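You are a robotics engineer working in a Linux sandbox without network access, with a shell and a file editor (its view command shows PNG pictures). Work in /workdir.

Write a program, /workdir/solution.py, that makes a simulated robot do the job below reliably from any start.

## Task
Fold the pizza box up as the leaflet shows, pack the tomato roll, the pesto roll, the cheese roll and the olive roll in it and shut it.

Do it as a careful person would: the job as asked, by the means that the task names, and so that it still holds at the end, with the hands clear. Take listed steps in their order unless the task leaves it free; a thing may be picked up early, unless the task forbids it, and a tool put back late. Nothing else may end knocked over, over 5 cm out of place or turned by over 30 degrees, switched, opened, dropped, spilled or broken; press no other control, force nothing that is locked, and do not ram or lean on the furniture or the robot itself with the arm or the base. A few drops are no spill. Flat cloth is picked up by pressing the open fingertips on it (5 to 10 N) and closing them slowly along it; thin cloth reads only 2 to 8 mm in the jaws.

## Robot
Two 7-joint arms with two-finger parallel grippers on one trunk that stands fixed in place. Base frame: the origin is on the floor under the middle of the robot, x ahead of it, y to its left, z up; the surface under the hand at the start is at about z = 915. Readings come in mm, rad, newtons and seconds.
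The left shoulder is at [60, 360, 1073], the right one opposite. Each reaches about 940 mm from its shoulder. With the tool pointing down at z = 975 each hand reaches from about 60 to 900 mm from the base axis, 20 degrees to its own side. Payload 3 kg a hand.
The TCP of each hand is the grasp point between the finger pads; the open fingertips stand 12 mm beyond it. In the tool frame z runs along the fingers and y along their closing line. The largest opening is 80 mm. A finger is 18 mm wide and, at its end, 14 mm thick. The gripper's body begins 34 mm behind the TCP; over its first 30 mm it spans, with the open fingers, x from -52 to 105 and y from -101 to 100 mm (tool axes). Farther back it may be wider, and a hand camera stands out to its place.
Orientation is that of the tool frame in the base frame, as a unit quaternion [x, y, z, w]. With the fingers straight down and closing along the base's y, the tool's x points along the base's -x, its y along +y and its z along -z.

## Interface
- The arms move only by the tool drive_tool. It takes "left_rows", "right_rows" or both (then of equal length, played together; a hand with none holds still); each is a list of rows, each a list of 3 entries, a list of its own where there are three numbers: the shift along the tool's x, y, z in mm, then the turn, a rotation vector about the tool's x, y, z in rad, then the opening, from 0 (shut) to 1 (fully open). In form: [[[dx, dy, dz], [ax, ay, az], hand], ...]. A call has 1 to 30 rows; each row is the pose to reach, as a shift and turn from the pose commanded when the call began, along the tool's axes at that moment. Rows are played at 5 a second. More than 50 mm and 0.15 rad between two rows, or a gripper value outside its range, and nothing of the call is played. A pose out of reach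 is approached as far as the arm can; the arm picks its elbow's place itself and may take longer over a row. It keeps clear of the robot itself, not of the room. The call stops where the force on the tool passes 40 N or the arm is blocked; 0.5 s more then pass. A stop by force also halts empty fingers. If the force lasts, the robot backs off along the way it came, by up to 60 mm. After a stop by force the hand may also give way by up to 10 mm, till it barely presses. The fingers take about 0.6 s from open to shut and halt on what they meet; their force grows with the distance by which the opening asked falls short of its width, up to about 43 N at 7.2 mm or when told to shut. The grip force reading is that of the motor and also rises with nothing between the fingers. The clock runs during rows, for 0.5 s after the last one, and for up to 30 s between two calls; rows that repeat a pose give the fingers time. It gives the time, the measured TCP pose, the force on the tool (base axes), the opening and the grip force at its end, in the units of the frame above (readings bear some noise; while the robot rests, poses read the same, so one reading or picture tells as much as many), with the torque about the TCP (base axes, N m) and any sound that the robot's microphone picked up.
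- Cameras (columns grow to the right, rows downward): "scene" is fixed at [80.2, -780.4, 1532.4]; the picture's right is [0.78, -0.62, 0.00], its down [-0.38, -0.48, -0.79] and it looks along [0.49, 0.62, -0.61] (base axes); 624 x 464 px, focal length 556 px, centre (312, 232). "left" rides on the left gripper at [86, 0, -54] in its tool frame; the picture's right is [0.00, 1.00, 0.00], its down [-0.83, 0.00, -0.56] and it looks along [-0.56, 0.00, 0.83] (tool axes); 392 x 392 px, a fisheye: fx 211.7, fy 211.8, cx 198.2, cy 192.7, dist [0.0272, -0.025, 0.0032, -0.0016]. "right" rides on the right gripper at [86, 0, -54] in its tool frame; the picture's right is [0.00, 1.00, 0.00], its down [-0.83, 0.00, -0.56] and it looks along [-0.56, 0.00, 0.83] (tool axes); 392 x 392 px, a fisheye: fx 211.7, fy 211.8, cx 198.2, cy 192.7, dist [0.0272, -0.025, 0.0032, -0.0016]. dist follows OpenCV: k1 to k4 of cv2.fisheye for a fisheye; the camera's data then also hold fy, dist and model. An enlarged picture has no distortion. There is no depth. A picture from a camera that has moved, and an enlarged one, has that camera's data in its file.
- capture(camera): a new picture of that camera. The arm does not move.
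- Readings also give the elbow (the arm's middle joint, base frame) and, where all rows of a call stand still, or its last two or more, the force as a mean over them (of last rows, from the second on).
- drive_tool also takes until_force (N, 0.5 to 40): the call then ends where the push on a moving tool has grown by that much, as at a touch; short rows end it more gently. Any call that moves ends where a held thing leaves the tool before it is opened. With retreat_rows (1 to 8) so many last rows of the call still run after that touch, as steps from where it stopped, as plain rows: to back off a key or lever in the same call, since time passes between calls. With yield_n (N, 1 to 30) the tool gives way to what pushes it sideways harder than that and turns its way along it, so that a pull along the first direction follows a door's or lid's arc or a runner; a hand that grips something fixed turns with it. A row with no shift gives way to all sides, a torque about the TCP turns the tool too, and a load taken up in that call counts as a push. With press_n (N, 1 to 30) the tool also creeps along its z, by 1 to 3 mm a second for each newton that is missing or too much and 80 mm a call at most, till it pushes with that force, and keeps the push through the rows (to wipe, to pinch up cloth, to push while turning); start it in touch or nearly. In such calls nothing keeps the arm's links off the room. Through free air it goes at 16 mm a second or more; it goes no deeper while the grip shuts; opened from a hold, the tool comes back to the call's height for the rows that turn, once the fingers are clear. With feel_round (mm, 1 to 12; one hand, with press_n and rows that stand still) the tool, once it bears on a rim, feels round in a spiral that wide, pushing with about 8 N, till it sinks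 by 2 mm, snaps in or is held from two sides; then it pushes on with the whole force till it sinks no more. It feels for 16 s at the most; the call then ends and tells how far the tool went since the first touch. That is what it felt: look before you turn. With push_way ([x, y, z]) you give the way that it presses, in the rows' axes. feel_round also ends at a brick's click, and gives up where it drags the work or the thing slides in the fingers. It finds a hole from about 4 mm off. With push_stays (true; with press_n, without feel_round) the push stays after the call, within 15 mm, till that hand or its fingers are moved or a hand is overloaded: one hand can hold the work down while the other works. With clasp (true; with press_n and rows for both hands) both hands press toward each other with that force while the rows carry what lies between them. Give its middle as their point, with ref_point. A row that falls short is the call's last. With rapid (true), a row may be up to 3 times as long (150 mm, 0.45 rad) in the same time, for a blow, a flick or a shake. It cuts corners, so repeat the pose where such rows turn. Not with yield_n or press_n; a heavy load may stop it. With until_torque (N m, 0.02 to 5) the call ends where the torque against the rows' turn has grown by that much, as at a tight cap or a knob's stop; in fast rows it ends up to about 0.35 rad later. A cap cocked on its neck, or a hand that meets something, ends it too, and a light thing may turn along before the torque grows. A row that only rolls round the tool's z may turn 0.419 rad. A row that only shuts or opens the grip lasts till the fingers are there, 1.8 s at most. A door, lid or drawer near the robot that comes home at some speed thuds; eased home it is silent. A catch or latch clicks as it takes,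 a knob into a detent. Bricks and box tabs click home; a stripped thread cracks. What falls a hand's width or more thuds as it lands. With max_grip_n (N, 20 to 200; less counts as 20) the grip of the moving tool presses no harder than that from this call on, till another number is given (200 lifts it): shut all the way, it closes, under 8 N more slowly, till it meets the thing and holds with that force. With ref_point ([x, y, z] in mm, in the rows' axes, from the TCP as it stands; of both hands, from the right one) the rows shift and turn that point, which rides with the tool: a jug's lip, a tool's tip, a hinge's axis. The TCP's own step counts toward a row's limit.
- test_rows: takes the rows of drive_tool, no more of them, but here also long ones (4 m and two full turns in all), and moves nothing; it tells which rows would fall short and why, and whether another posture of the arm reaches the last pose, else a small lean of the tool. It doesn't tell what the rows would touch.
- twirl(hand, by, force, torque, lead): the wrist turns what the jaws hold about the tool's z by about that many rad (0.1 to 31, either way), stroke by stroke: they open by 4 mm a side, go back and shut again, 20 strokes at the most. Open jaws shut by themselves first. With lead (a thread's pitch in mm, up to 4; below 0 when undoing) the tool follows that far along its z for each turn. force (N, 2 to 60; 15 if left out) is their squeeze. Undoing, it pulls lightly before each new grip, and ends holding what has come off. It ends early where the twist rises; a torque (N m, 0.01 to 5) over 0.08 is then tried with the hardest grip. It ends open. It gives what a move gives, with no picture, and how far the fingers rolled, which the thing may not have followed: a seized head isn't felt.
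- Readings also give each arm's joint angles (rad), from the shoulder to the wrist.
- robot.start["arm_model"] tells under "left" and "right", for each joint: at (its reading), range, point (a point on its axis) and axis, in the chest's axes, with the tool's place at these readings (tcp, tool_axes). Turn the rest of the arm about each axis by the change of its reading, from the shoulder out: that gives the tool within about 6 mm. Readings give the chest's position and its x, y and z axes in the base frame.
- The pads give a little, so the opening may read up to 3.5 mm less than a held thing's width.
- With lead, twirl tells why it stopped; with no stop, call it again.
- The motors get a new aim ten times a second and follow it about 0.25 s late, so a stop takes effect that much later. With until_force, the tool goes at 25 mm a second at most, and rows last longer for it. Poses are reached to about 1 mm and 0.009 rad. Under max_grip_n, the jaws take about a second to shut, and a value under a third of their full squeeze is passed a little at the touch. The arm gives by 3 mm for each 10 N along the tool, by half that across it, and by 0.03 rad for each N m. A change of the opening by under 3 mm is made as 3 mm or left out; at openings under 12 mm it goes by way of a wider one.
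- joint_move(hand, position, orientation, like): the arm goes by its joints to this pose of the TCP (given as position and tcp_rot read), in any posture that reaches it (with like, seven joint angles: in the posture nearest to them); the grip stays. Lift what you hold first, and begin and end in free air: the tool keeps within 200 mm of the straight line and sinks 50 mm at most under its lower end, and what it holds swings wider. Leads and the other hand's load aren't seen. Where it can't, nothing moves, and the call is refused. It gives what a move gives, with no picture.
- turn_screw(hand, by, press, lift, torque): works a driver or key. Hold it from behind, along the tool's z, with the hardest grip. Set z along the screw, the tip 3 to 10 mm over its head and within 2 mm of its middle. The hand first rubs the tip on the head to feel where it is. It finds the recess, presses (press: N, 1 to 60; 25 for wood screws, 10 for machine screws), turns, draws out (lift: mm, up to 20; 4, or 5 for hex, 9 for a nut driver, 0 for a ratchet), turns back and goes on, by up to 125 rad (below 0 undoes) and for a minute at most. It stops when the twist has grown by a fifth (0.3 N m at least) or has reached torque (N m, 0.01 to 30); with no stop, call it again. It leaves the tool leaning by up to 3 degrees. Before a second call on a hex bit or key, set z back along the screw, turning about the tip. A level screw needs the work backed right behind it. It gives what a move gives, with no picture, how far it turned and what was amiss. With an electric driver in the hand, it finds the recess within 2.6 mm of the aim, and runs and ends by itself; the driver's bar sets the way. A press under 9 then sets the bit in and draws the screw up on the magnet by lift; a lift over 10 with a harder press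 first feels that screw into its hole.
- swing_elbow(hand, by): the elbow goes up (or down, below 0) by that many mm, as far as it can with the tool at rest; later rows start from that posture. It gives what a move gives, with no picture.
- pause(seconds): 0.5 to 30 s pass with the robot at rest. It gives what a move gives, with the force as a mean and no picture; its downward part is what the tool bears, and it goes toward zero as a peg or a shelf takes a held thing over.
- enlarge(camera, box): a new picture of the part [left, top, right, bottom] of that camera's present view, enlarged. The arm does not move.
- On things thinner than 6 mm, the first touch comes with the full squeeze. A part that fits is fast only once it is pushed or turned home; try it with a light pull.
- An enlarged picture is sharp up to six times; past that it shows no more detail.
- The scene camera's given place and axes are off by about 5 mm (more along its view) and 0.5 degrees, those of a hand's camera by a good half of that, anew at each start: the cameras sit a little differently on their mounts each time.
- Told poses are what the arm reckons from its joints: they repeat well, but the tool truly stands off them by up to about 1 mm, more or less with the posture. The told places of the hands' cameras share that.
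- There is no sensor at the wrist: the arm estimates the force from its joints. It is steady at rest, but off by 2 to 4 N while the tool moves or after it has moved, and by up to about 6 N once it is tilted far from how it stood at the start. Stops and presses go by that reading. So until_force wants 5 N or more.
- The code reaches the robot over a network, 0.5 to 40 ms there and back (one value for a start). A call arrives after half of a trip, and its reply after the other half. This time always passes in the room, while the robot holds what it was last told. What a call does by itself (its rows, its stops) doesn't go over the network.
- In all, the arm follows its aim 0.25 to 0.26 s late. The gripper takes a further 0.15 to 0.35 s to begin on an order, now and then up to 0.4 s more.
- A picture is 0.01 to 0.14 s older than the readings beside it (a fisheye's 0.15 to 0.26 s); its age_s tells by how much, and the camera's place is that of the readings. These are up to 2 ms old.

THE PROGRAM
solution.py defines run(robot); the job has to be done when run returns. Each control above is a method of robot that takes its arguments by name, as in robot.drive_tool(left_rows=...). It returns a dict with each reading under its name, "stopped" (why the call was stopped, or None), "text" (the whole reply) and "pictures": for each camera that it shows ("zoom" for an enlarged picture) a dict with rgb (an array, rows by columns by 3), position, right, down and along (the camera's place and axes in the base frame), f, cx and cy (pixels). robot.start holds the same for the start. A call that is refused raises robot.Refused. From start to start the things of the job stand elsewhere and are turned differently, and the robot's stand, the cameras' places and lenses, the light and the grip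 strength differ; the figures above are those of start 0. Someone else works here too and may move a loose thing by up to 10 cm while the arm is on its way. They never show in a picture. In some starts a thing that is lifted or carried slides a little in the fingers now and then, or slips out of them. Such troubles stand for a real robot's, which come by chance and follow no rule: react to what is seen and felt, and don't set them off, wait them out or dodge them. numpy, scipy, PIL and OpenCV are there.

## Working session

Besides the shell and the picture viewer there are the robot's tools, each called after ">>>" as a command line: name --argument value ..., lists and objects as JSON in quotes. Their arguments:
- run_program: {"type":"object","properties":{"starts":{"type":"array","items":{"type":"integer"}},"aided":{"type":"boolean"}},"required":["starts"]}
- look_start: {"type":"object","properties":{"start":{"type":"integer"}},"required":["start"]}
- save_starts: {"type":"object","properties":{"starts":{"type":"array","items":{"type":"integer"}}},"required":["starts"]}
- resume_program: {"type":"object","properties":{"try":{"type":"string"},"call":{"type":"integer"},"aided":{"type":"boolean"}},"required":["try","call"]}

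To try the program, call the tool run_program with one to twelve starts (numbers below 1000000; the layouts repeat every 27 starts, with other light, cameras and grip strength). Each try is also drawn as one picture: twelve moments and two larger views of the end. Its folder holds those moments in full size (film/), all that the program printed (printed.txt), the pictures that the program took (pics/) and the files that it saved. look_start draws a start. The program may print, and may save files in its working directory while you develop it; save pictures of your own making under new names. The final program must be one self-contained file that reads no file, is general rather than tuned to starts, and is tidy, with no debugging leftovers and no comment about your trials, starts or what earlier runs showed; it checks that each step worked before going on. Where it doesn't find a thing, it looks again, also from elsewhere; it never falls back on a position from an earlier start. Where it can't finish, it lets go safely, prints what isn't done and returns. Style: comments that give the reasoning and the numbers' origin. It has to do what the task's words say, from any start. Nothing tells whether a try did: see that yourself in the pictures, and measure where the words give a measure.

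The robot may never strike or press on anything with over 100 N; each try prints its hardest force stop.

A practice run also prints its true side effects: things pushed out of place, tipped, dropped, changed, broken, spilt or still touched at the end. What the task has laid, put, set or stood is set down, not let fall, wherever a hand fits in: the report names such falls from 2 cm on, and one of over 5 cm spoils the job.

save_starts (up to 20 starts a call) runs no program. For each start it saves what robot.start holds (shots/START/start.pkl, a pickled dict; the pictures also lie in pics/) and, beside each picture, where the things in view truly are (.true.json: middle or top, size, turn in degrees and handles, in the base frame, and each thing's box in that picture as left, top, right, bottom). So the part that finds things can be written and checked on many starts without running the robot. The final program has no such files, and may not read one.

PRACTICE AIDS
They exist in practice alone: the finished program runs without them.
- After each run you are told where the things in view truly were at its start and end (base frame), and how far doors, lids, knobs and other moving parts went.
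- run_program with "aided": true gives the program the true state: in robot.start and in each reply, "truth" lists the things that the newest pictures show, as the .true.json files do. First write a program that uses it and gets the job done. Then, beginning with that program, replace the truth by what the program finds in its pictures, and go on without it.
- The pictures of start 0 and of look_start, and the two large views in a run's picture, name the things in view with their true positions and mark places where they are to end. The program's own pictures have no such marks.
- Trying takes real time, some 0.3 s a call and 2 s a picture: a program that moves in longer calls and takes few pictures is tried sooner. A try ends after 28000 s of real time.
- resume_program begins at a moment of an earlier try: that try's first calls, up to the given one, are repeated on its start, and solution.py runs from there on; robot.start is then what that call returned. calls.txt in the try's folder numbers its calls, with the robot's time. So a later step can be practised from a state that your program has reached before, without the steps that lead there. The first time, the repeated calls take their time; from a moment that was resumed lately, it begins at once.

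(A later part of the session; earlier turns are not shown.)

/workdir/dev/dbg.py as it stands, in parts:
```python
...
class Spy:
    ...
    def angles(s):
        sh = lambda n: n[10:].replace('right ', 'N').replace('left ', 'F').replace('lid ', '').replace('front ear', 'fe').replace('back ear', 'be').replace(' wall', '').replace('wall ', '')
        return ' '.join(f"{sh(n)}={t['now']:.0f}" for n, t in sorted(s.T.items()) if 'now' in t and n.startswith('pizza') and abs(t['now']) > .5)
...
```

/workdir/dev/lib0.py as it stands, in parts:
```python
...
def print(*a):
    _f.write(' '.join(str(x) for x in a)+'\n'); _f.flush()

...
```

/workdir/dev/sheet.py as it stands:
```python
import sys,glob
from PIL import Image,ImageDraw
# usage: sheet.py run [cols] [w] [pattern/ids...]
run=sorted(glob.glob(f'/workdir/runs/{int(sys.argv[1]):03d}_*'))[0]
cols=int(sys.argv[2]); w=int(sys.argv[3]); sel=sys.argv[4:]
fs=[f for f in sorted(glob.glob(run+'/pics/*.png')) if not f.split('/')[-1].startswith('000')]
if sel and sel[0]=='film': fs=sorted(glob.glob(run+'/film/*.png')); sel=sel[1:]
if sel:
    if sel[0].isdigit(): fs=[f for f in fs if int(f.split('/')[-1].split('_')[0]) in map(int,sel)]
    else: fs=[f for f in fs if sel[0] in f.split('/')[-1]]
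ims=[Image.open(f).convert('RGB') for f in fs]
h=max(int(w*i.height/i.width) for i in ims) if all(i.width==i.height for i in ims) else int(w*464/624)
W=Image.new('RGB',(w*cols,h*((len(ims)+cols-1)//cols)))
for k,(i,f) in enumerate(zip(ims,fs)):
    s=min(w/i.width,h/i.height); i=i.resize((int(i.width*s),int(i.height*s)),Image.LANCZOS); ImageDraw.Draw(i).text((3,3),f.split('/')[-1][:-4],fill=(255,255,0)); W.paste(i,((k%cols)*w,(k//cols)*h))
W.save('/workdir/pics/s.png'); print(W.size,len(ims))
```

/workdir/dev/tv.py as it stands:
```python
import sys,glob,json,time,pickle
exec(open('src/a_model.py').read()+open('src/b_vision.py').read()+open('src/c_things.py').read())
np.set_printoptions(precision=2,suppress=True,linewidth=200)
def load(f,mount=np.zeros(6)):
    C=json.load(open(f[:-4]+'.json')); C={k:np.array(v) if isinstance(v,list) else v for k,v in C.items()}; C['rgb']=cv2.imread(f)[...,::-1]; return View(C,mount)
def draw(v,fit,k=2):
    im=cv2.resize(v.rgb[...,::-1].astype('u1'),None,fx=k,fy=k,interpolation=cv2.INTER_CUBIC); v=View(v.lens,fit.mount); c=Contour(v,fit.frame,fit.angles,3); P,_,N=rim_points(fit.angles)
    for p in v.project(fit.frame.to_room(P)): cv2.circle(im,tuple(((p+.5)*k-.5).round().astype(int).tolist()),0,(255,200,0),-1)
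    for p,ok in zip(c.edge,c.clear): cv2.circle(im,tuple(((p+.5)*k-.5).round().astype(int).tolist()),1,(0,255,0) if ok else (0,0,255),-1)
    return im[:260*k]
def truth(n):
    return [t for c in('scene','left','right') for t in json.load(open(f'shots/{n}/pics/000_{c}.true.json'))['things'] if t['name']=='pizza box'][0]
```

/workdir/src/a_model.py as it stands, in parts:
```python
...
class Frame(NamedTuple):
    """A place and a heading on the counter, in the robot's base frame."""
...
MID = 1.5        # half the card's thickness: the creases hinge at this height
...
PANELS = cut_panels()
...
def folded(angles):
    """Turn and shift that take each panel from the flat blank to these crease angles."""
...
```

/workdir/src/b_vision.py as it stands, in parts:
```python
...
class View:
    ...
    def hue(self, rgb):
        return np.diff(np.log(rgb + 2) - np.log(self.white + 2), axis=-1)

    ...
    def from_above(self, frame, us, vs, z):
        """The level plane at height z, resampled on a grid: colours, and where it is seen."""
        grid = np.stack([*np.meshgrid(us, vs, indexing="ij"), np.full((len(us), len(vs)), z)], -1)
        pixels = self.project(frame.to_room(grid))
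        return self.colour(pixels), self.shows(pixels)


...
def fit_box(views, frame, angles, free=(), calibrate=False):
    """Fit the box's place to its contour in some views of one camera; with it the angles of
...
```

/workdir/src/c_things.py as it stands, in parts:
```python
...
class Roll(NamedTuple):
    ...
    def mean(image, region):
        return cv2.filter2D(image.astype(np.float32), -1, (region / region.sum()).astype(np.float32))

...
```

```bash
cd /workdir && cat > dev/l.sh <<'E'
#!/bin/bash
# l.sh RUNDIR [m] : log without moves (m: with moves)
if [ "$2" = m ]; then cat runs/$1/log.txt; else grep -vE '^    m' runs/$1/log.txt; fi | sed -E "s/\.( |\])/\1/g; s/  +/ /g; s/\[ /[/g; s/ \]/]/g; s/true-est/Δ/; s/ tilt 0//" | cut -c1-${3:-200}
E
bash dev/l.sh 046_start0; bash dev/l.sh 046_start0 m | tail -22
```

```text
== survey call 0 t 0
 #0 fit ok [630 -218.4 173.6] share 0.98 doubt 0.5 | 
 #2 fit ok [631 -218.8 173.6] share 1.00 doubt 0.4 Δ u 2.8 v 1.5 yaw 0.4 | 
 #4 fit ok [627 -217.4 173.6] share 0.93 doubt 0.5 Δ u -1.3 v 2.5 yaw 0.4 | 
 #6 fit ok [630.3 -218.8 173.6] share 0.99 doubt 0.4 Δ u 2.1 v 1.5 yaw 0.4 | 
 calib right [-1.2 -3 -1.5 -0.2 -0.2 0.2] share 0.97 Δ u 0.4 v -0.2 yaw 0.6
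 end Δ u 0.4 v -0.2 yaw 0.6
== bring_to_edge call 9 t 11
 #11 fit ok [628.9 -219.9 173.4] share 0.97 doubt 0.4 Δ u 0.8 v 0.2 yaw 0.6 | 
 #18 fit ok [539.4 -219.6 174.4] share 0.95 doubt 0.4 Δ u 0.5 v -0.6 yaw 0.6 | 
 #24 fit ok [550.7 -220 179.6] share 0.97 doubt 0.4 Δ u 1.7 v -1.0 yaw 0.4 | 
 #31 fit ok [520.7 -219.5 180.4] share 0.96 doubt 0.4 Δ u 1.7 v -0.5 yaw 0.6 | 
 #38 fit ok [514.8 -219.4 180.5] share 0.97 doubt 0.4 Δ u 0.8 v -0.4 yaw 0.5 | 
 end Δ u 0.8 v -0.4 yaw 0.5
== take_near_side call 39 t 54
 room 1 [436.4 -644.4 915] counter [436.4 -220.2 180]
 #43 fit ok [514.7 -215.2 180.7] share 0.67 doubt 0.5 Δ u 0.8 v 3.8 yaw 0.3 | 
 #45 fit ok [515.8 -216.7 180.8] share 0.72 doubt 0.5 Δ u 1.8 v 2.3 yaw 0.2 | 
 #47 fit ok [514.6 -215.1 180.8] share 0.64 doubt 0.6 Δ u 0.7 v 3.9 yaw 0.2 | 
 #49 fit ok [515.4 -216.6 180.8] share 0.69 doubt 0.6 Δ u 1.4 v 2.3 yaw 0.2 | 
 #51 fit ok [513.9 -215.2 180.6] share 0.65 doubt 0.5 Δ u -0.0 v 3.8 yaw 0.4 | 
 #53 fit ok [516 -216.4 180.8] share 0.73 doubt 0.5 Δ u 2.0 v 2.6 yaw 0.2 | 
 calib left [-2.9 -2.4 2.6 -0.4 0 0] share 0.80 Δ u -0.1 v 0.6 yaw 0.2
 room -1 [436.4 12.6 915] counter [436.4 -220.2 180]
 #56 fit ok [514.6 -218.8 180.5] share 0.95 doubt 0.4 Δ u 0.6 v 0.2 yaw 0.5 | 
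 end Δ u 0.6 v 0.2 yaw 0.5
== start_far_side call 62 t 98
 #67 fit ok [517.5 -217.9 180.8] share 0.96 doubt 0.6 {('side', -1): 9} Δ u 1.5 v 0.1 yaw 0.2 | Fwing=10 Nside=11
 gauge ('side', -1) 0.5 str 0.005 true None
 end Fwing=10 Nside=11 Δ u 1.5 v 0.1 yaw 0.2
== fold_far_side call 68 t 112
 slid to [512.9 -217 180] depth 76.0
 #75 fit ok [517.5 -218.3 180.8] share 0.90 doubt 0.5 {('side', -1): 82} Δ u 1.5 v -0.3 yaw 0.2 | Fbe=-1 Fside=78 Nside=11
 gauge ('side', -1) 77.0 str 0.048 true 77.8
 end Fbe=-1 Fside=78 Nside=11 Δ u 1.5 v -0.3 yaw 0.2
== fold_far_ears call 76 t 134
 #86 fit ok [518.9 -218 180.4] share 0.96 doubt 0.5 Δ u 2.9 v 0.0 yaw 0.6 | Fbe=69 Ffe=71 Fside=75 Nside=11
 gauge ('ear', -1, -1) 61.5 str 0.033 true 71.1
 gauge ('ear', -1, 1) 62.0 str 0.158 true 68.7
 end Fbe=69 Ffe=71 Fside=75 Nside=11 Δ u 2.9 v 0.0 yaw 0.6
== fold_near_side call 87 t 160
 slid to [526.4 -217 180] depth 90.0
 #93 fit ok [520.7 -218.1 180.1] share 0.92 doubt 0.5 Δ u 2.7 v -0.1 yaw 0.9 tilt 1 | Fbe=68 Ffe=71 Nside=79
 #99 fit ok [520.6 -218.4 180.1] share 0.94 doubt 0.3 Δ u 2.6 v -0.4 yaw 0.9 tilt 1 | Fbe=68 Ffe=71 Nbe=70 Nside=79
 gauge ('ear', 1, 1) 65.5 str 0.152 true 69.8
 end Fbe=68 Ffe=71 Nbe=70 Nside=79 Δ u 2.6 v -0.4 yaw 0.9 tilt 1
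== fold_last_ear call 100 t 185
 #104 fit ok [524.3 -219.8 180.1] share 0.83 doubt 0.8 {('side', 1): 52} Δ u 2.3 v -1.8 yaw -0.1 | Fbe=68 Ffe=71 Nbe=70
 #110 fit ok [530.5 -218.7 179.1] share 0.67 doubt 0.6 Δ u -1.5 v -0.7 yaw 0.9 | Fbe=68 Ffe=71 Nbe=70 Nside=77
 #116 fit ok [529.5 -219.2 179.3] share 0.72 doubt 0.5 Δ u -0.5 v -1.2 yaw 0.7 | Fbe=68 Ffe=71 Nbe=70 Nfe=70 Nside=78
 gauge ('ear', 1, -1) 97.0 str 0.124 true 69.7
 gauge ('ear', -1, -1) 63.0 str 0.031 true 70.8
 end Fbe=68 Ffe=71 Nbe=70 Nfe=70 Nside=78 Δ u -0.5 v -1.2 yaw 0.7
== start_front_wall call 117 t 215
 #134 fit ok [535.5 -219 178.6] share 0.64 doubt 0.4 {'front': 26} Δ u 0.5 v -0.9 yaw 0.4 | front=23 Ffe=70 Nbe=69 Nfe=69 Nside=78
 end front=23 Ffe=70 Nbe=69 Nfe=69 Nside=78 Δ u 0.5 v -0.9 yaw 0.4
== roll_over call 135 t 249
 slid to [526.4 -216.3 180] depth 90.0
 #138 fit ok [526.3 -216.6 179.8] share 0.60 doubt 0.5 {'front': 24} Δ u -1.7 v -0.6 yaw 0.2 | front=23 Ffe=70 Nbe=69 Nfe=69 Nside=77
FAILED roll_over Trouble('stopped in row 12 (left hand): the held thing left the tool; the commanded pose is now the measured one') ['roll_over:1042', '_move:1346', 'move:715', 'move:531']
 scene front=90 inner=52 Fbe=68 Ffe=90 Fside=90 Nbe=69 Nfe=90 Nside=90 top=96 Δ u 1.3 v 1.4 yaw 0.2
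 left front=90 inner=52 Fbe=68 Ffe=90 Fside=90 Nbe=69 Nfe=90 Nside=90 top=96 Δ u 1.3 v 1.4 yaw 0.2
 right front=90 inner=52 Fbe=68 Fside=90 Nbe=69 Nside=90 top=96 Δ u 1.3 v 1.4 yaw 0.2
 m129 hold_near_side:984 t241 R [100.3 83.2 78.6] e [0.2 -0.2 -0.1] F [0.4 -1.2 -0.8] w 55.7 g 0.1 
 m130 hold_near_side:985 t242 R [91.3 57.8 24.8] e [0.6 -0.2 -0.4] F [1.3 0.2 -0.7] w 55.7 g 0.1 
 m131 hold_near_side:986 t244 R [90 58.1 27.3] e [-0.7 0.1 2.2] F [-0.8 -0.2 4] w 9.9 g 11.8 
 m132 grasp:830 t246 R [87.9 58.4 31.5] e [-2.8 0.4 6.4] F [-3.5 -0.8 11.9] w 2.6 g 43.2 
 m133 look:735 t249 L [-25.6 -126.8 164.5] e [-1.2 0.2 0.5] F [-1.2 -1 0.3] w 79.7 g 0.0 
 #134 fit ok [535.5 -219 178.6] share 0.64 doubt 0.4 {'front': 26} Δ u 0.5 v -0.9 yaw 0.4 | front=23 Ffe=70 Nbe=69 Nfe=69 Nside=78
 end front=23 Ffe=70 Nbe=69 Nfe=69 Nside=78 Δ u 0.5 v -0.9 yaw 0.4
== roll_over call 135 t 249
 m136 slide_to:825 t250 R [92.2 60.8 31.9] e [-3.7 1.2 6.7] F [-5.7 -0.4 13.8] w 2.6 g 43.2 
 slid to [526.4 -216.3 180] depth 90.0
 m137 look:735 t251 L [-25.4 -127.3 163.8] e [-0.9 -0.3 -0.2] F [-1.9 0.3 0.9] w 79.7 g 0.1 
 #138 fit ok [526.3 -216.6 179.8] share 0.60 doubt 0.5 {'front': 24} Δ u -1.7 v -0.6 yaw 0.2 | front=23 Ffe=70 Nbe=69 Nfe=69 Nside=77
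 m139 roll_over:1036 t254 L [30.2 -240.8 32.3] e [0.2 -0.4 -0.4] F [0.1 -0.8 1.9] w 49.9 g 0.0 
 m140 roll_over:1037 t256 L [29.1 -161.6 89.6] e [-0.9 -0.3 0.6] F [-2.3 -3.8 2.5] w 49.6 g 0.0 
 m141 set_near_side:956 t257 R [87.7 60.9 32.6] e [-3.6 1.3 6.3] F [-1.9 1.6 12.7] w 2.6 g 43.7 
 m142 roll_over:1039 t259 L [29.8 -133.4 92.9] e [-0.2 -0.4 -0.1] F [-1.7 -4 0.6] w 49.6 g 0.1 
 m143 roll_over:1040 t262 L [28.8 -79.9 56.8] e [-1.2 -0.3 0.9] F [-2 -4.8 4.7] w 49.6 g 0.0 
 m144 roll_over:1042 t265 L [29.5 -78.6 21.6] e [-0.5 1 3.3] F [-2.3 -3.5 1.9] w 26.9 g 3.0 STOP stopped in row 12 (left hand): the held thing left the tool; the commanded pose is now the measured one
FAILED roll_over Trouble('stopped in row 12 (left hand): the held thing left the tool; the commanded pose is now the measured one') ['roll_over:1042', '_move:1346', 'move:715', 'move:531']
 scene front=90 inner=52 Fbe=68 Ffe=90 Fside=90 Nbe=69 Nfe=90 Nside=90 top=96 Δ u 1.3 v 1.4 yaw 0.2
 left front=90 inner=52 Fbe=68 Ffe=90 Fside=90 Nbe=69 Nfe=90 Nside=90 top=96 Δ u 1.3 v 1.4 yaw 0.2
 right front=90 inner=52 Fbe=68 Fside=90 Nbe=69 Nside=90 top=96 Δ u 1.3 v 1.4 yaw 0.2
```

```bash
cd /workdir && ls runs/046_start0/pics/*.png | xargs -n1 basename | tr '\n' ' '; python3 dev/sheet.py 46 4 392 43 45 67 86 104 110 116 138
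```

```text
000_left.png 000_right.png 000_scene.png 002_right.png 005_right.png 007_right.png 009_right.png 010_scene.png 012_right.png 021_right.png 029_right.png 037_right.png 046_right.png 047_scene.png 049_right.png 052_left.png 054_left.png 057_left.png 059_left.png 062_left.png 064_left.png 068_right.png 076_scene.png 083_right.png 084_scene.png 094_right.png 095_scene.png 107_right.png 108_scene.png 115_right.png 122_right.png 123_scene.png 127_left.png 134_left.png 141_left.png 142_scene.png 161_left.png 162_scene.png 165_left.png 173_scene.png 174_left.png 175_right.png Traceback (most recent call last):
  File "/workdir/dev/sheet.py", line 12, in <module>
    h=max(int(w*i.height/i.width) for i in ims) if all(i.width==i.height for i in ims) else int(w*464/624)
      ~~~^^^^^^^^^^^^^^^^^^^^^^^^^^^^^^^^^^^^^^
ValueError: max() iterable argument is empty
```

View /workdir/pics/s.png

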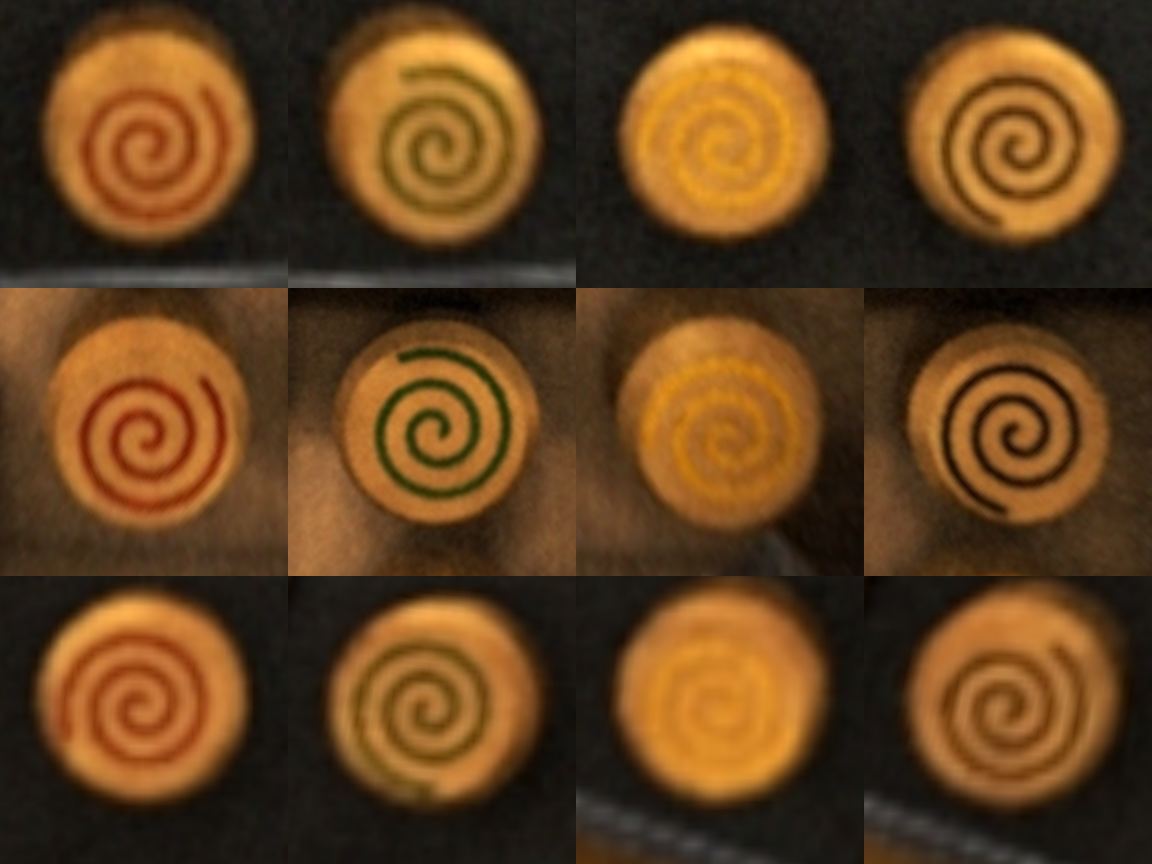

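```bash
cd /workdir && head -8 runs/046_start0/calls.txt; tail -3 runs/046_start0/calls.txt; python3 dev/sheet.py 46 4 392 52 54 83 107 127 134 141 165
```

```text
1 2.5 s drive_tool
2 2.5 s capture
3 6.1 s drive_tool
4 6.1 s capture
5 9.3 s drive_tool
6 9.3 s capture
7 11.1 s drive_tool
8 11.1 s capture
145 265.1 s capture
146 265.1 s capture
147 265.1 s capture
(1568, 784) 8
```

View /workdir/pics/s.png

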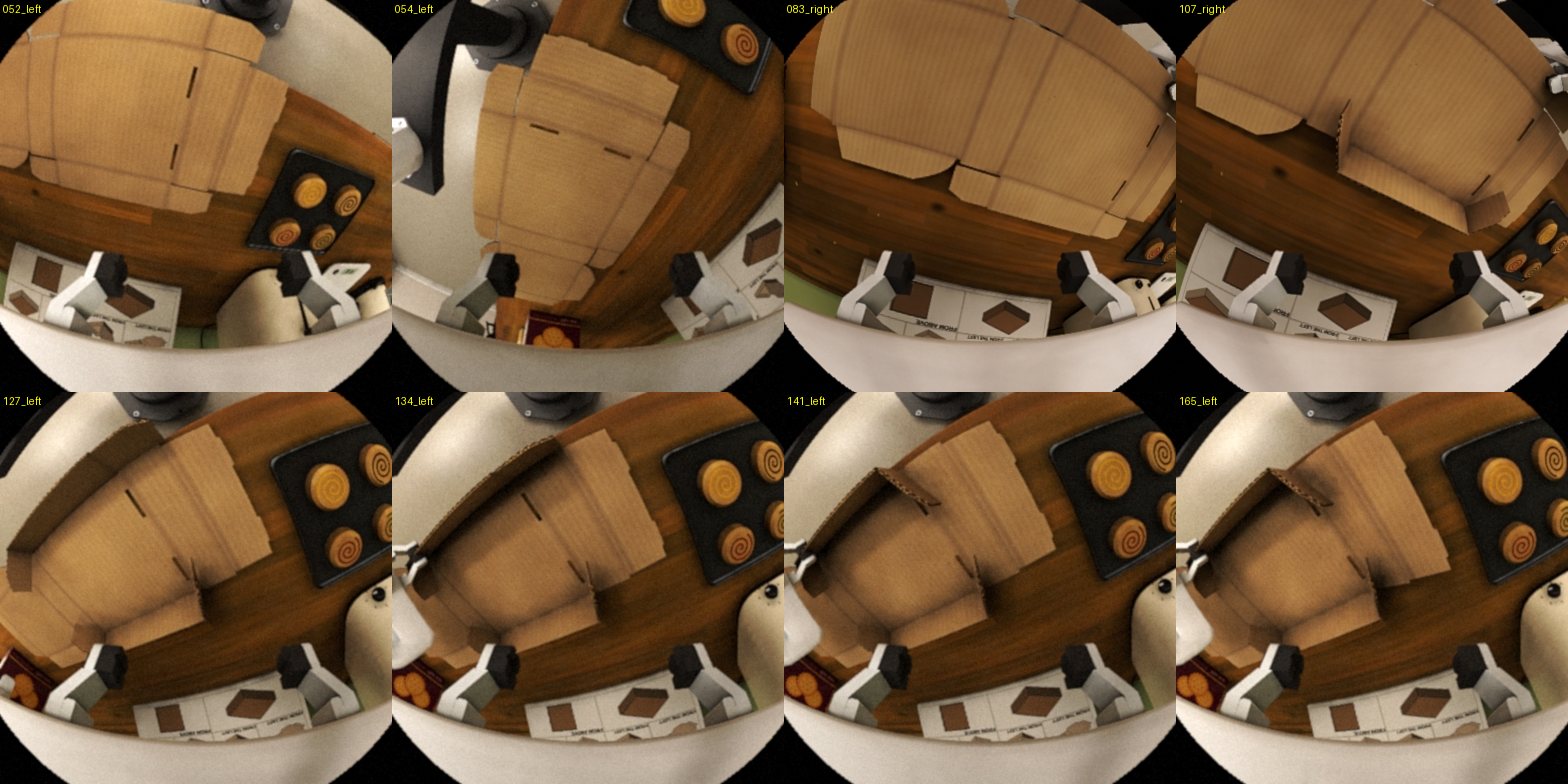

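```bash
cd /workdir && cat > /tmp/a.py <<'E'
exec(open('dev/tv.py').read())
m=np.array([-2.9,-2.4,2.6,-.4,0,0]); D='runs/046_start0/pics/'
A={('side',-1):76,('side',1):78,('ear',-1,-1):70,('ear',-1,1):70,('ear',1,1):70,('wing',-1):10}
ims=[]
for f,fr,a in(('052_left',(514,-219,181),{}),('054_left',(514,-219,181),{}),('134_left',(529,-218,180),A),('165_left',(528,-216,180),{**A,('ear',1,-1):70,'front':23})):
    v=load(D+f+'.png',m); ft=fit_box([v],Frame(*fr),a); print(f,np.array(ft.frame),ft.share,v.white); ims.append(draw(v,ft))
    for p in((300,60),(340,100),(60,100),(60,60),(150,120),(200,200)): print(p,v.rgb[p[1],p[0]],v.hue(v.rgb[p[1]-2:p[1]+3,p[0]-2:p[0]+3].mean((0,1))),end=' ')
    print()
cv2.imwrite('pics/s.png',np.vstack([np.hstack(ims[:2]),np.hstack(ims[2:])]))
E
python3 /tmp/a.py
```

```text
052_left [ 514.91 -218.58  180.75] 0.8402777777777778 [195. 180. 163.]
(300, 60) [169. 151. 122.] [-0.04 -0.12] (340, 100) [162. 143. 109.] [-0.06 -0.17] (60, 100) [185. 135.  75.] [-0.24 -0.47] (60, 60) [187. 134.  75.] [-0.24 -0.46] (150, 120) [172. 120.  68.] [-0.27 -0.48] (200, 200) [166. 118.  67.] [-0.25 -0.46] 
054_left [ 513.72 -218.78  180.85] 0.7086092715231788 [134. 121. 100.]
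(300, 60) [32. 22.  6.] [-0.31 -0.84] (340, 100) [64. 36.  5.] [-0.44 -1.16] (60, 100) [206. 185. 158.] [0.   0.04] (60, 60) [48. 43. 35.] [0.04 0.08] (150, 120) [147. 103.  59.] [-0.23 -0.37] (200, 200) [151. 108.  60.] [-0.25 -0.39] 
134_left [ 531.9  -220.75  179.39] 0.7464788732394366 [192. 178. 161.]
(300, 60) [21. 17. 14.] [-0.06 -0.17] (340, 100) [182. 121.  38.] [-0.36 -1.14] (60, 100) [177. 158. 124.] [-0.04 -0.14] (60, 60) [231. 214. 190.] [-0.   -0.02] (150, 120) [119.  79.  47.] [-0.3  -0.41] (200, 200) [93. 61. 35.] [-0.31 -0.48] 
165_left [ 527.31 -217.4   179.95] 0.6754966887417219 [203. 188. 170.]
(300, 60) [24. 20. 16.] [-0.05 -0.12] (340, 100) [158.  94.  38.] [-0.38 -0.81] (60, 100) [183. 163. 130.] [-0.04 -0.14] (60, 60) [241. 226. 201.] [ 0.   -0.02] (150, 120) [81. 54. 31.] [-0.31 -0.44] (200, 200) [42. 24. 11.] [-0.38 -0.61] 
```

View /workdir/pics/s.png

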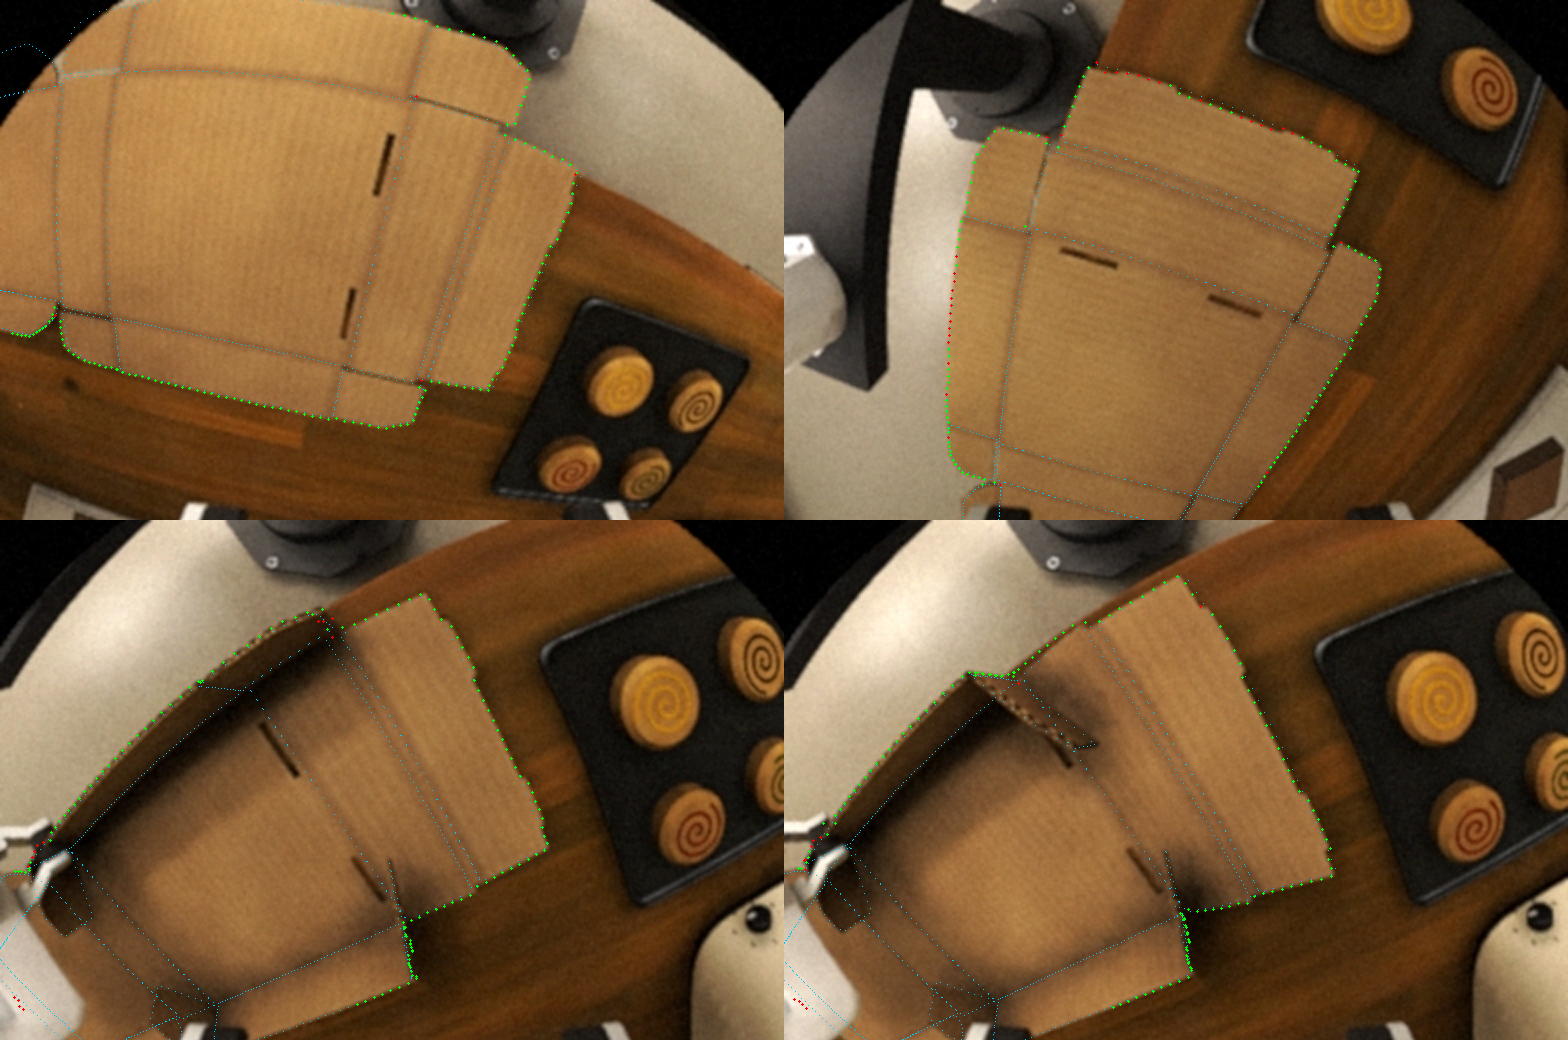

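```bash
cd /workdir && cat > /tmp/a.py <<'E'
exec(open('dev/tv.py').read())
mL=np.array([-2.9,-2.4,2.6,-.4,0,0]); mR=np.array([-1.2,-3,-1.5,-.2,-.2,.2]); D='runs/046_start0/pics/'
A={('side',-1):75,('side',1):78,('ear',-1,-1):70,('ear',-1,1):69,('ear',1,1):70,('ear',1,-1):70,('wing',-1):10}
rows=[]
for f,m,fr,a,ears in(('141_left',mL,(530,-218,180),A,[(1,-1),(-1,-1)]),('107_right',mR,(516,-218,181),{**A,('side',1):11,('ear',1,1):0,('ear',1,-1):0},[(-1,1),(-1,-1)]),('122_right',mR,(518,-218,181),{**A,('ear',1,-1):0},[(1,1),(-1,1)])):
    v=load(D+f+'.png',m); ft=fit_box([v],Frame(*fr),a,[('side',-1)]); print(f,np.array(ft.frame),ft.share,ft.angles['side',-1])
    row=[]
    for s,t in ears:
        us=s*np.arange(20,110,.25); vs=t*np.arange(60,150,.25)
        im,_=v.from_above(ft.frame,us,vs,46.); im=np.clip(im*1.5,0,255)[...,::-1].astype('u1').copy()
        ax,sh=folded(ft.angles)['ear',s,t]; E=np.c_[PANELS['ear',s,t][3][-2:],[MID,MID]]@ax.T+sh
        for p in E: cv2.circle(im,(int((t*p[1]-60)*4),int((s*p[0]-20)*4)),3,(0,255,0),-1)
        row.append(im)
    rows.append(np.vstack(row))
cv2.imwrite('pics/s.png',np.hstack(rows))
E
python3 /tmp/a.py
```

```text
141_left [ 530.71 -220.06  179.61] 0.7350993377483444 78.9658839993765
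107_right [ 517.38 -218.39  180.72] 0.9586776859504132 78.92811163551158
122_right [ 521.54 -218.34  179.91] 0.9304347826086956 81.31886030280188
```

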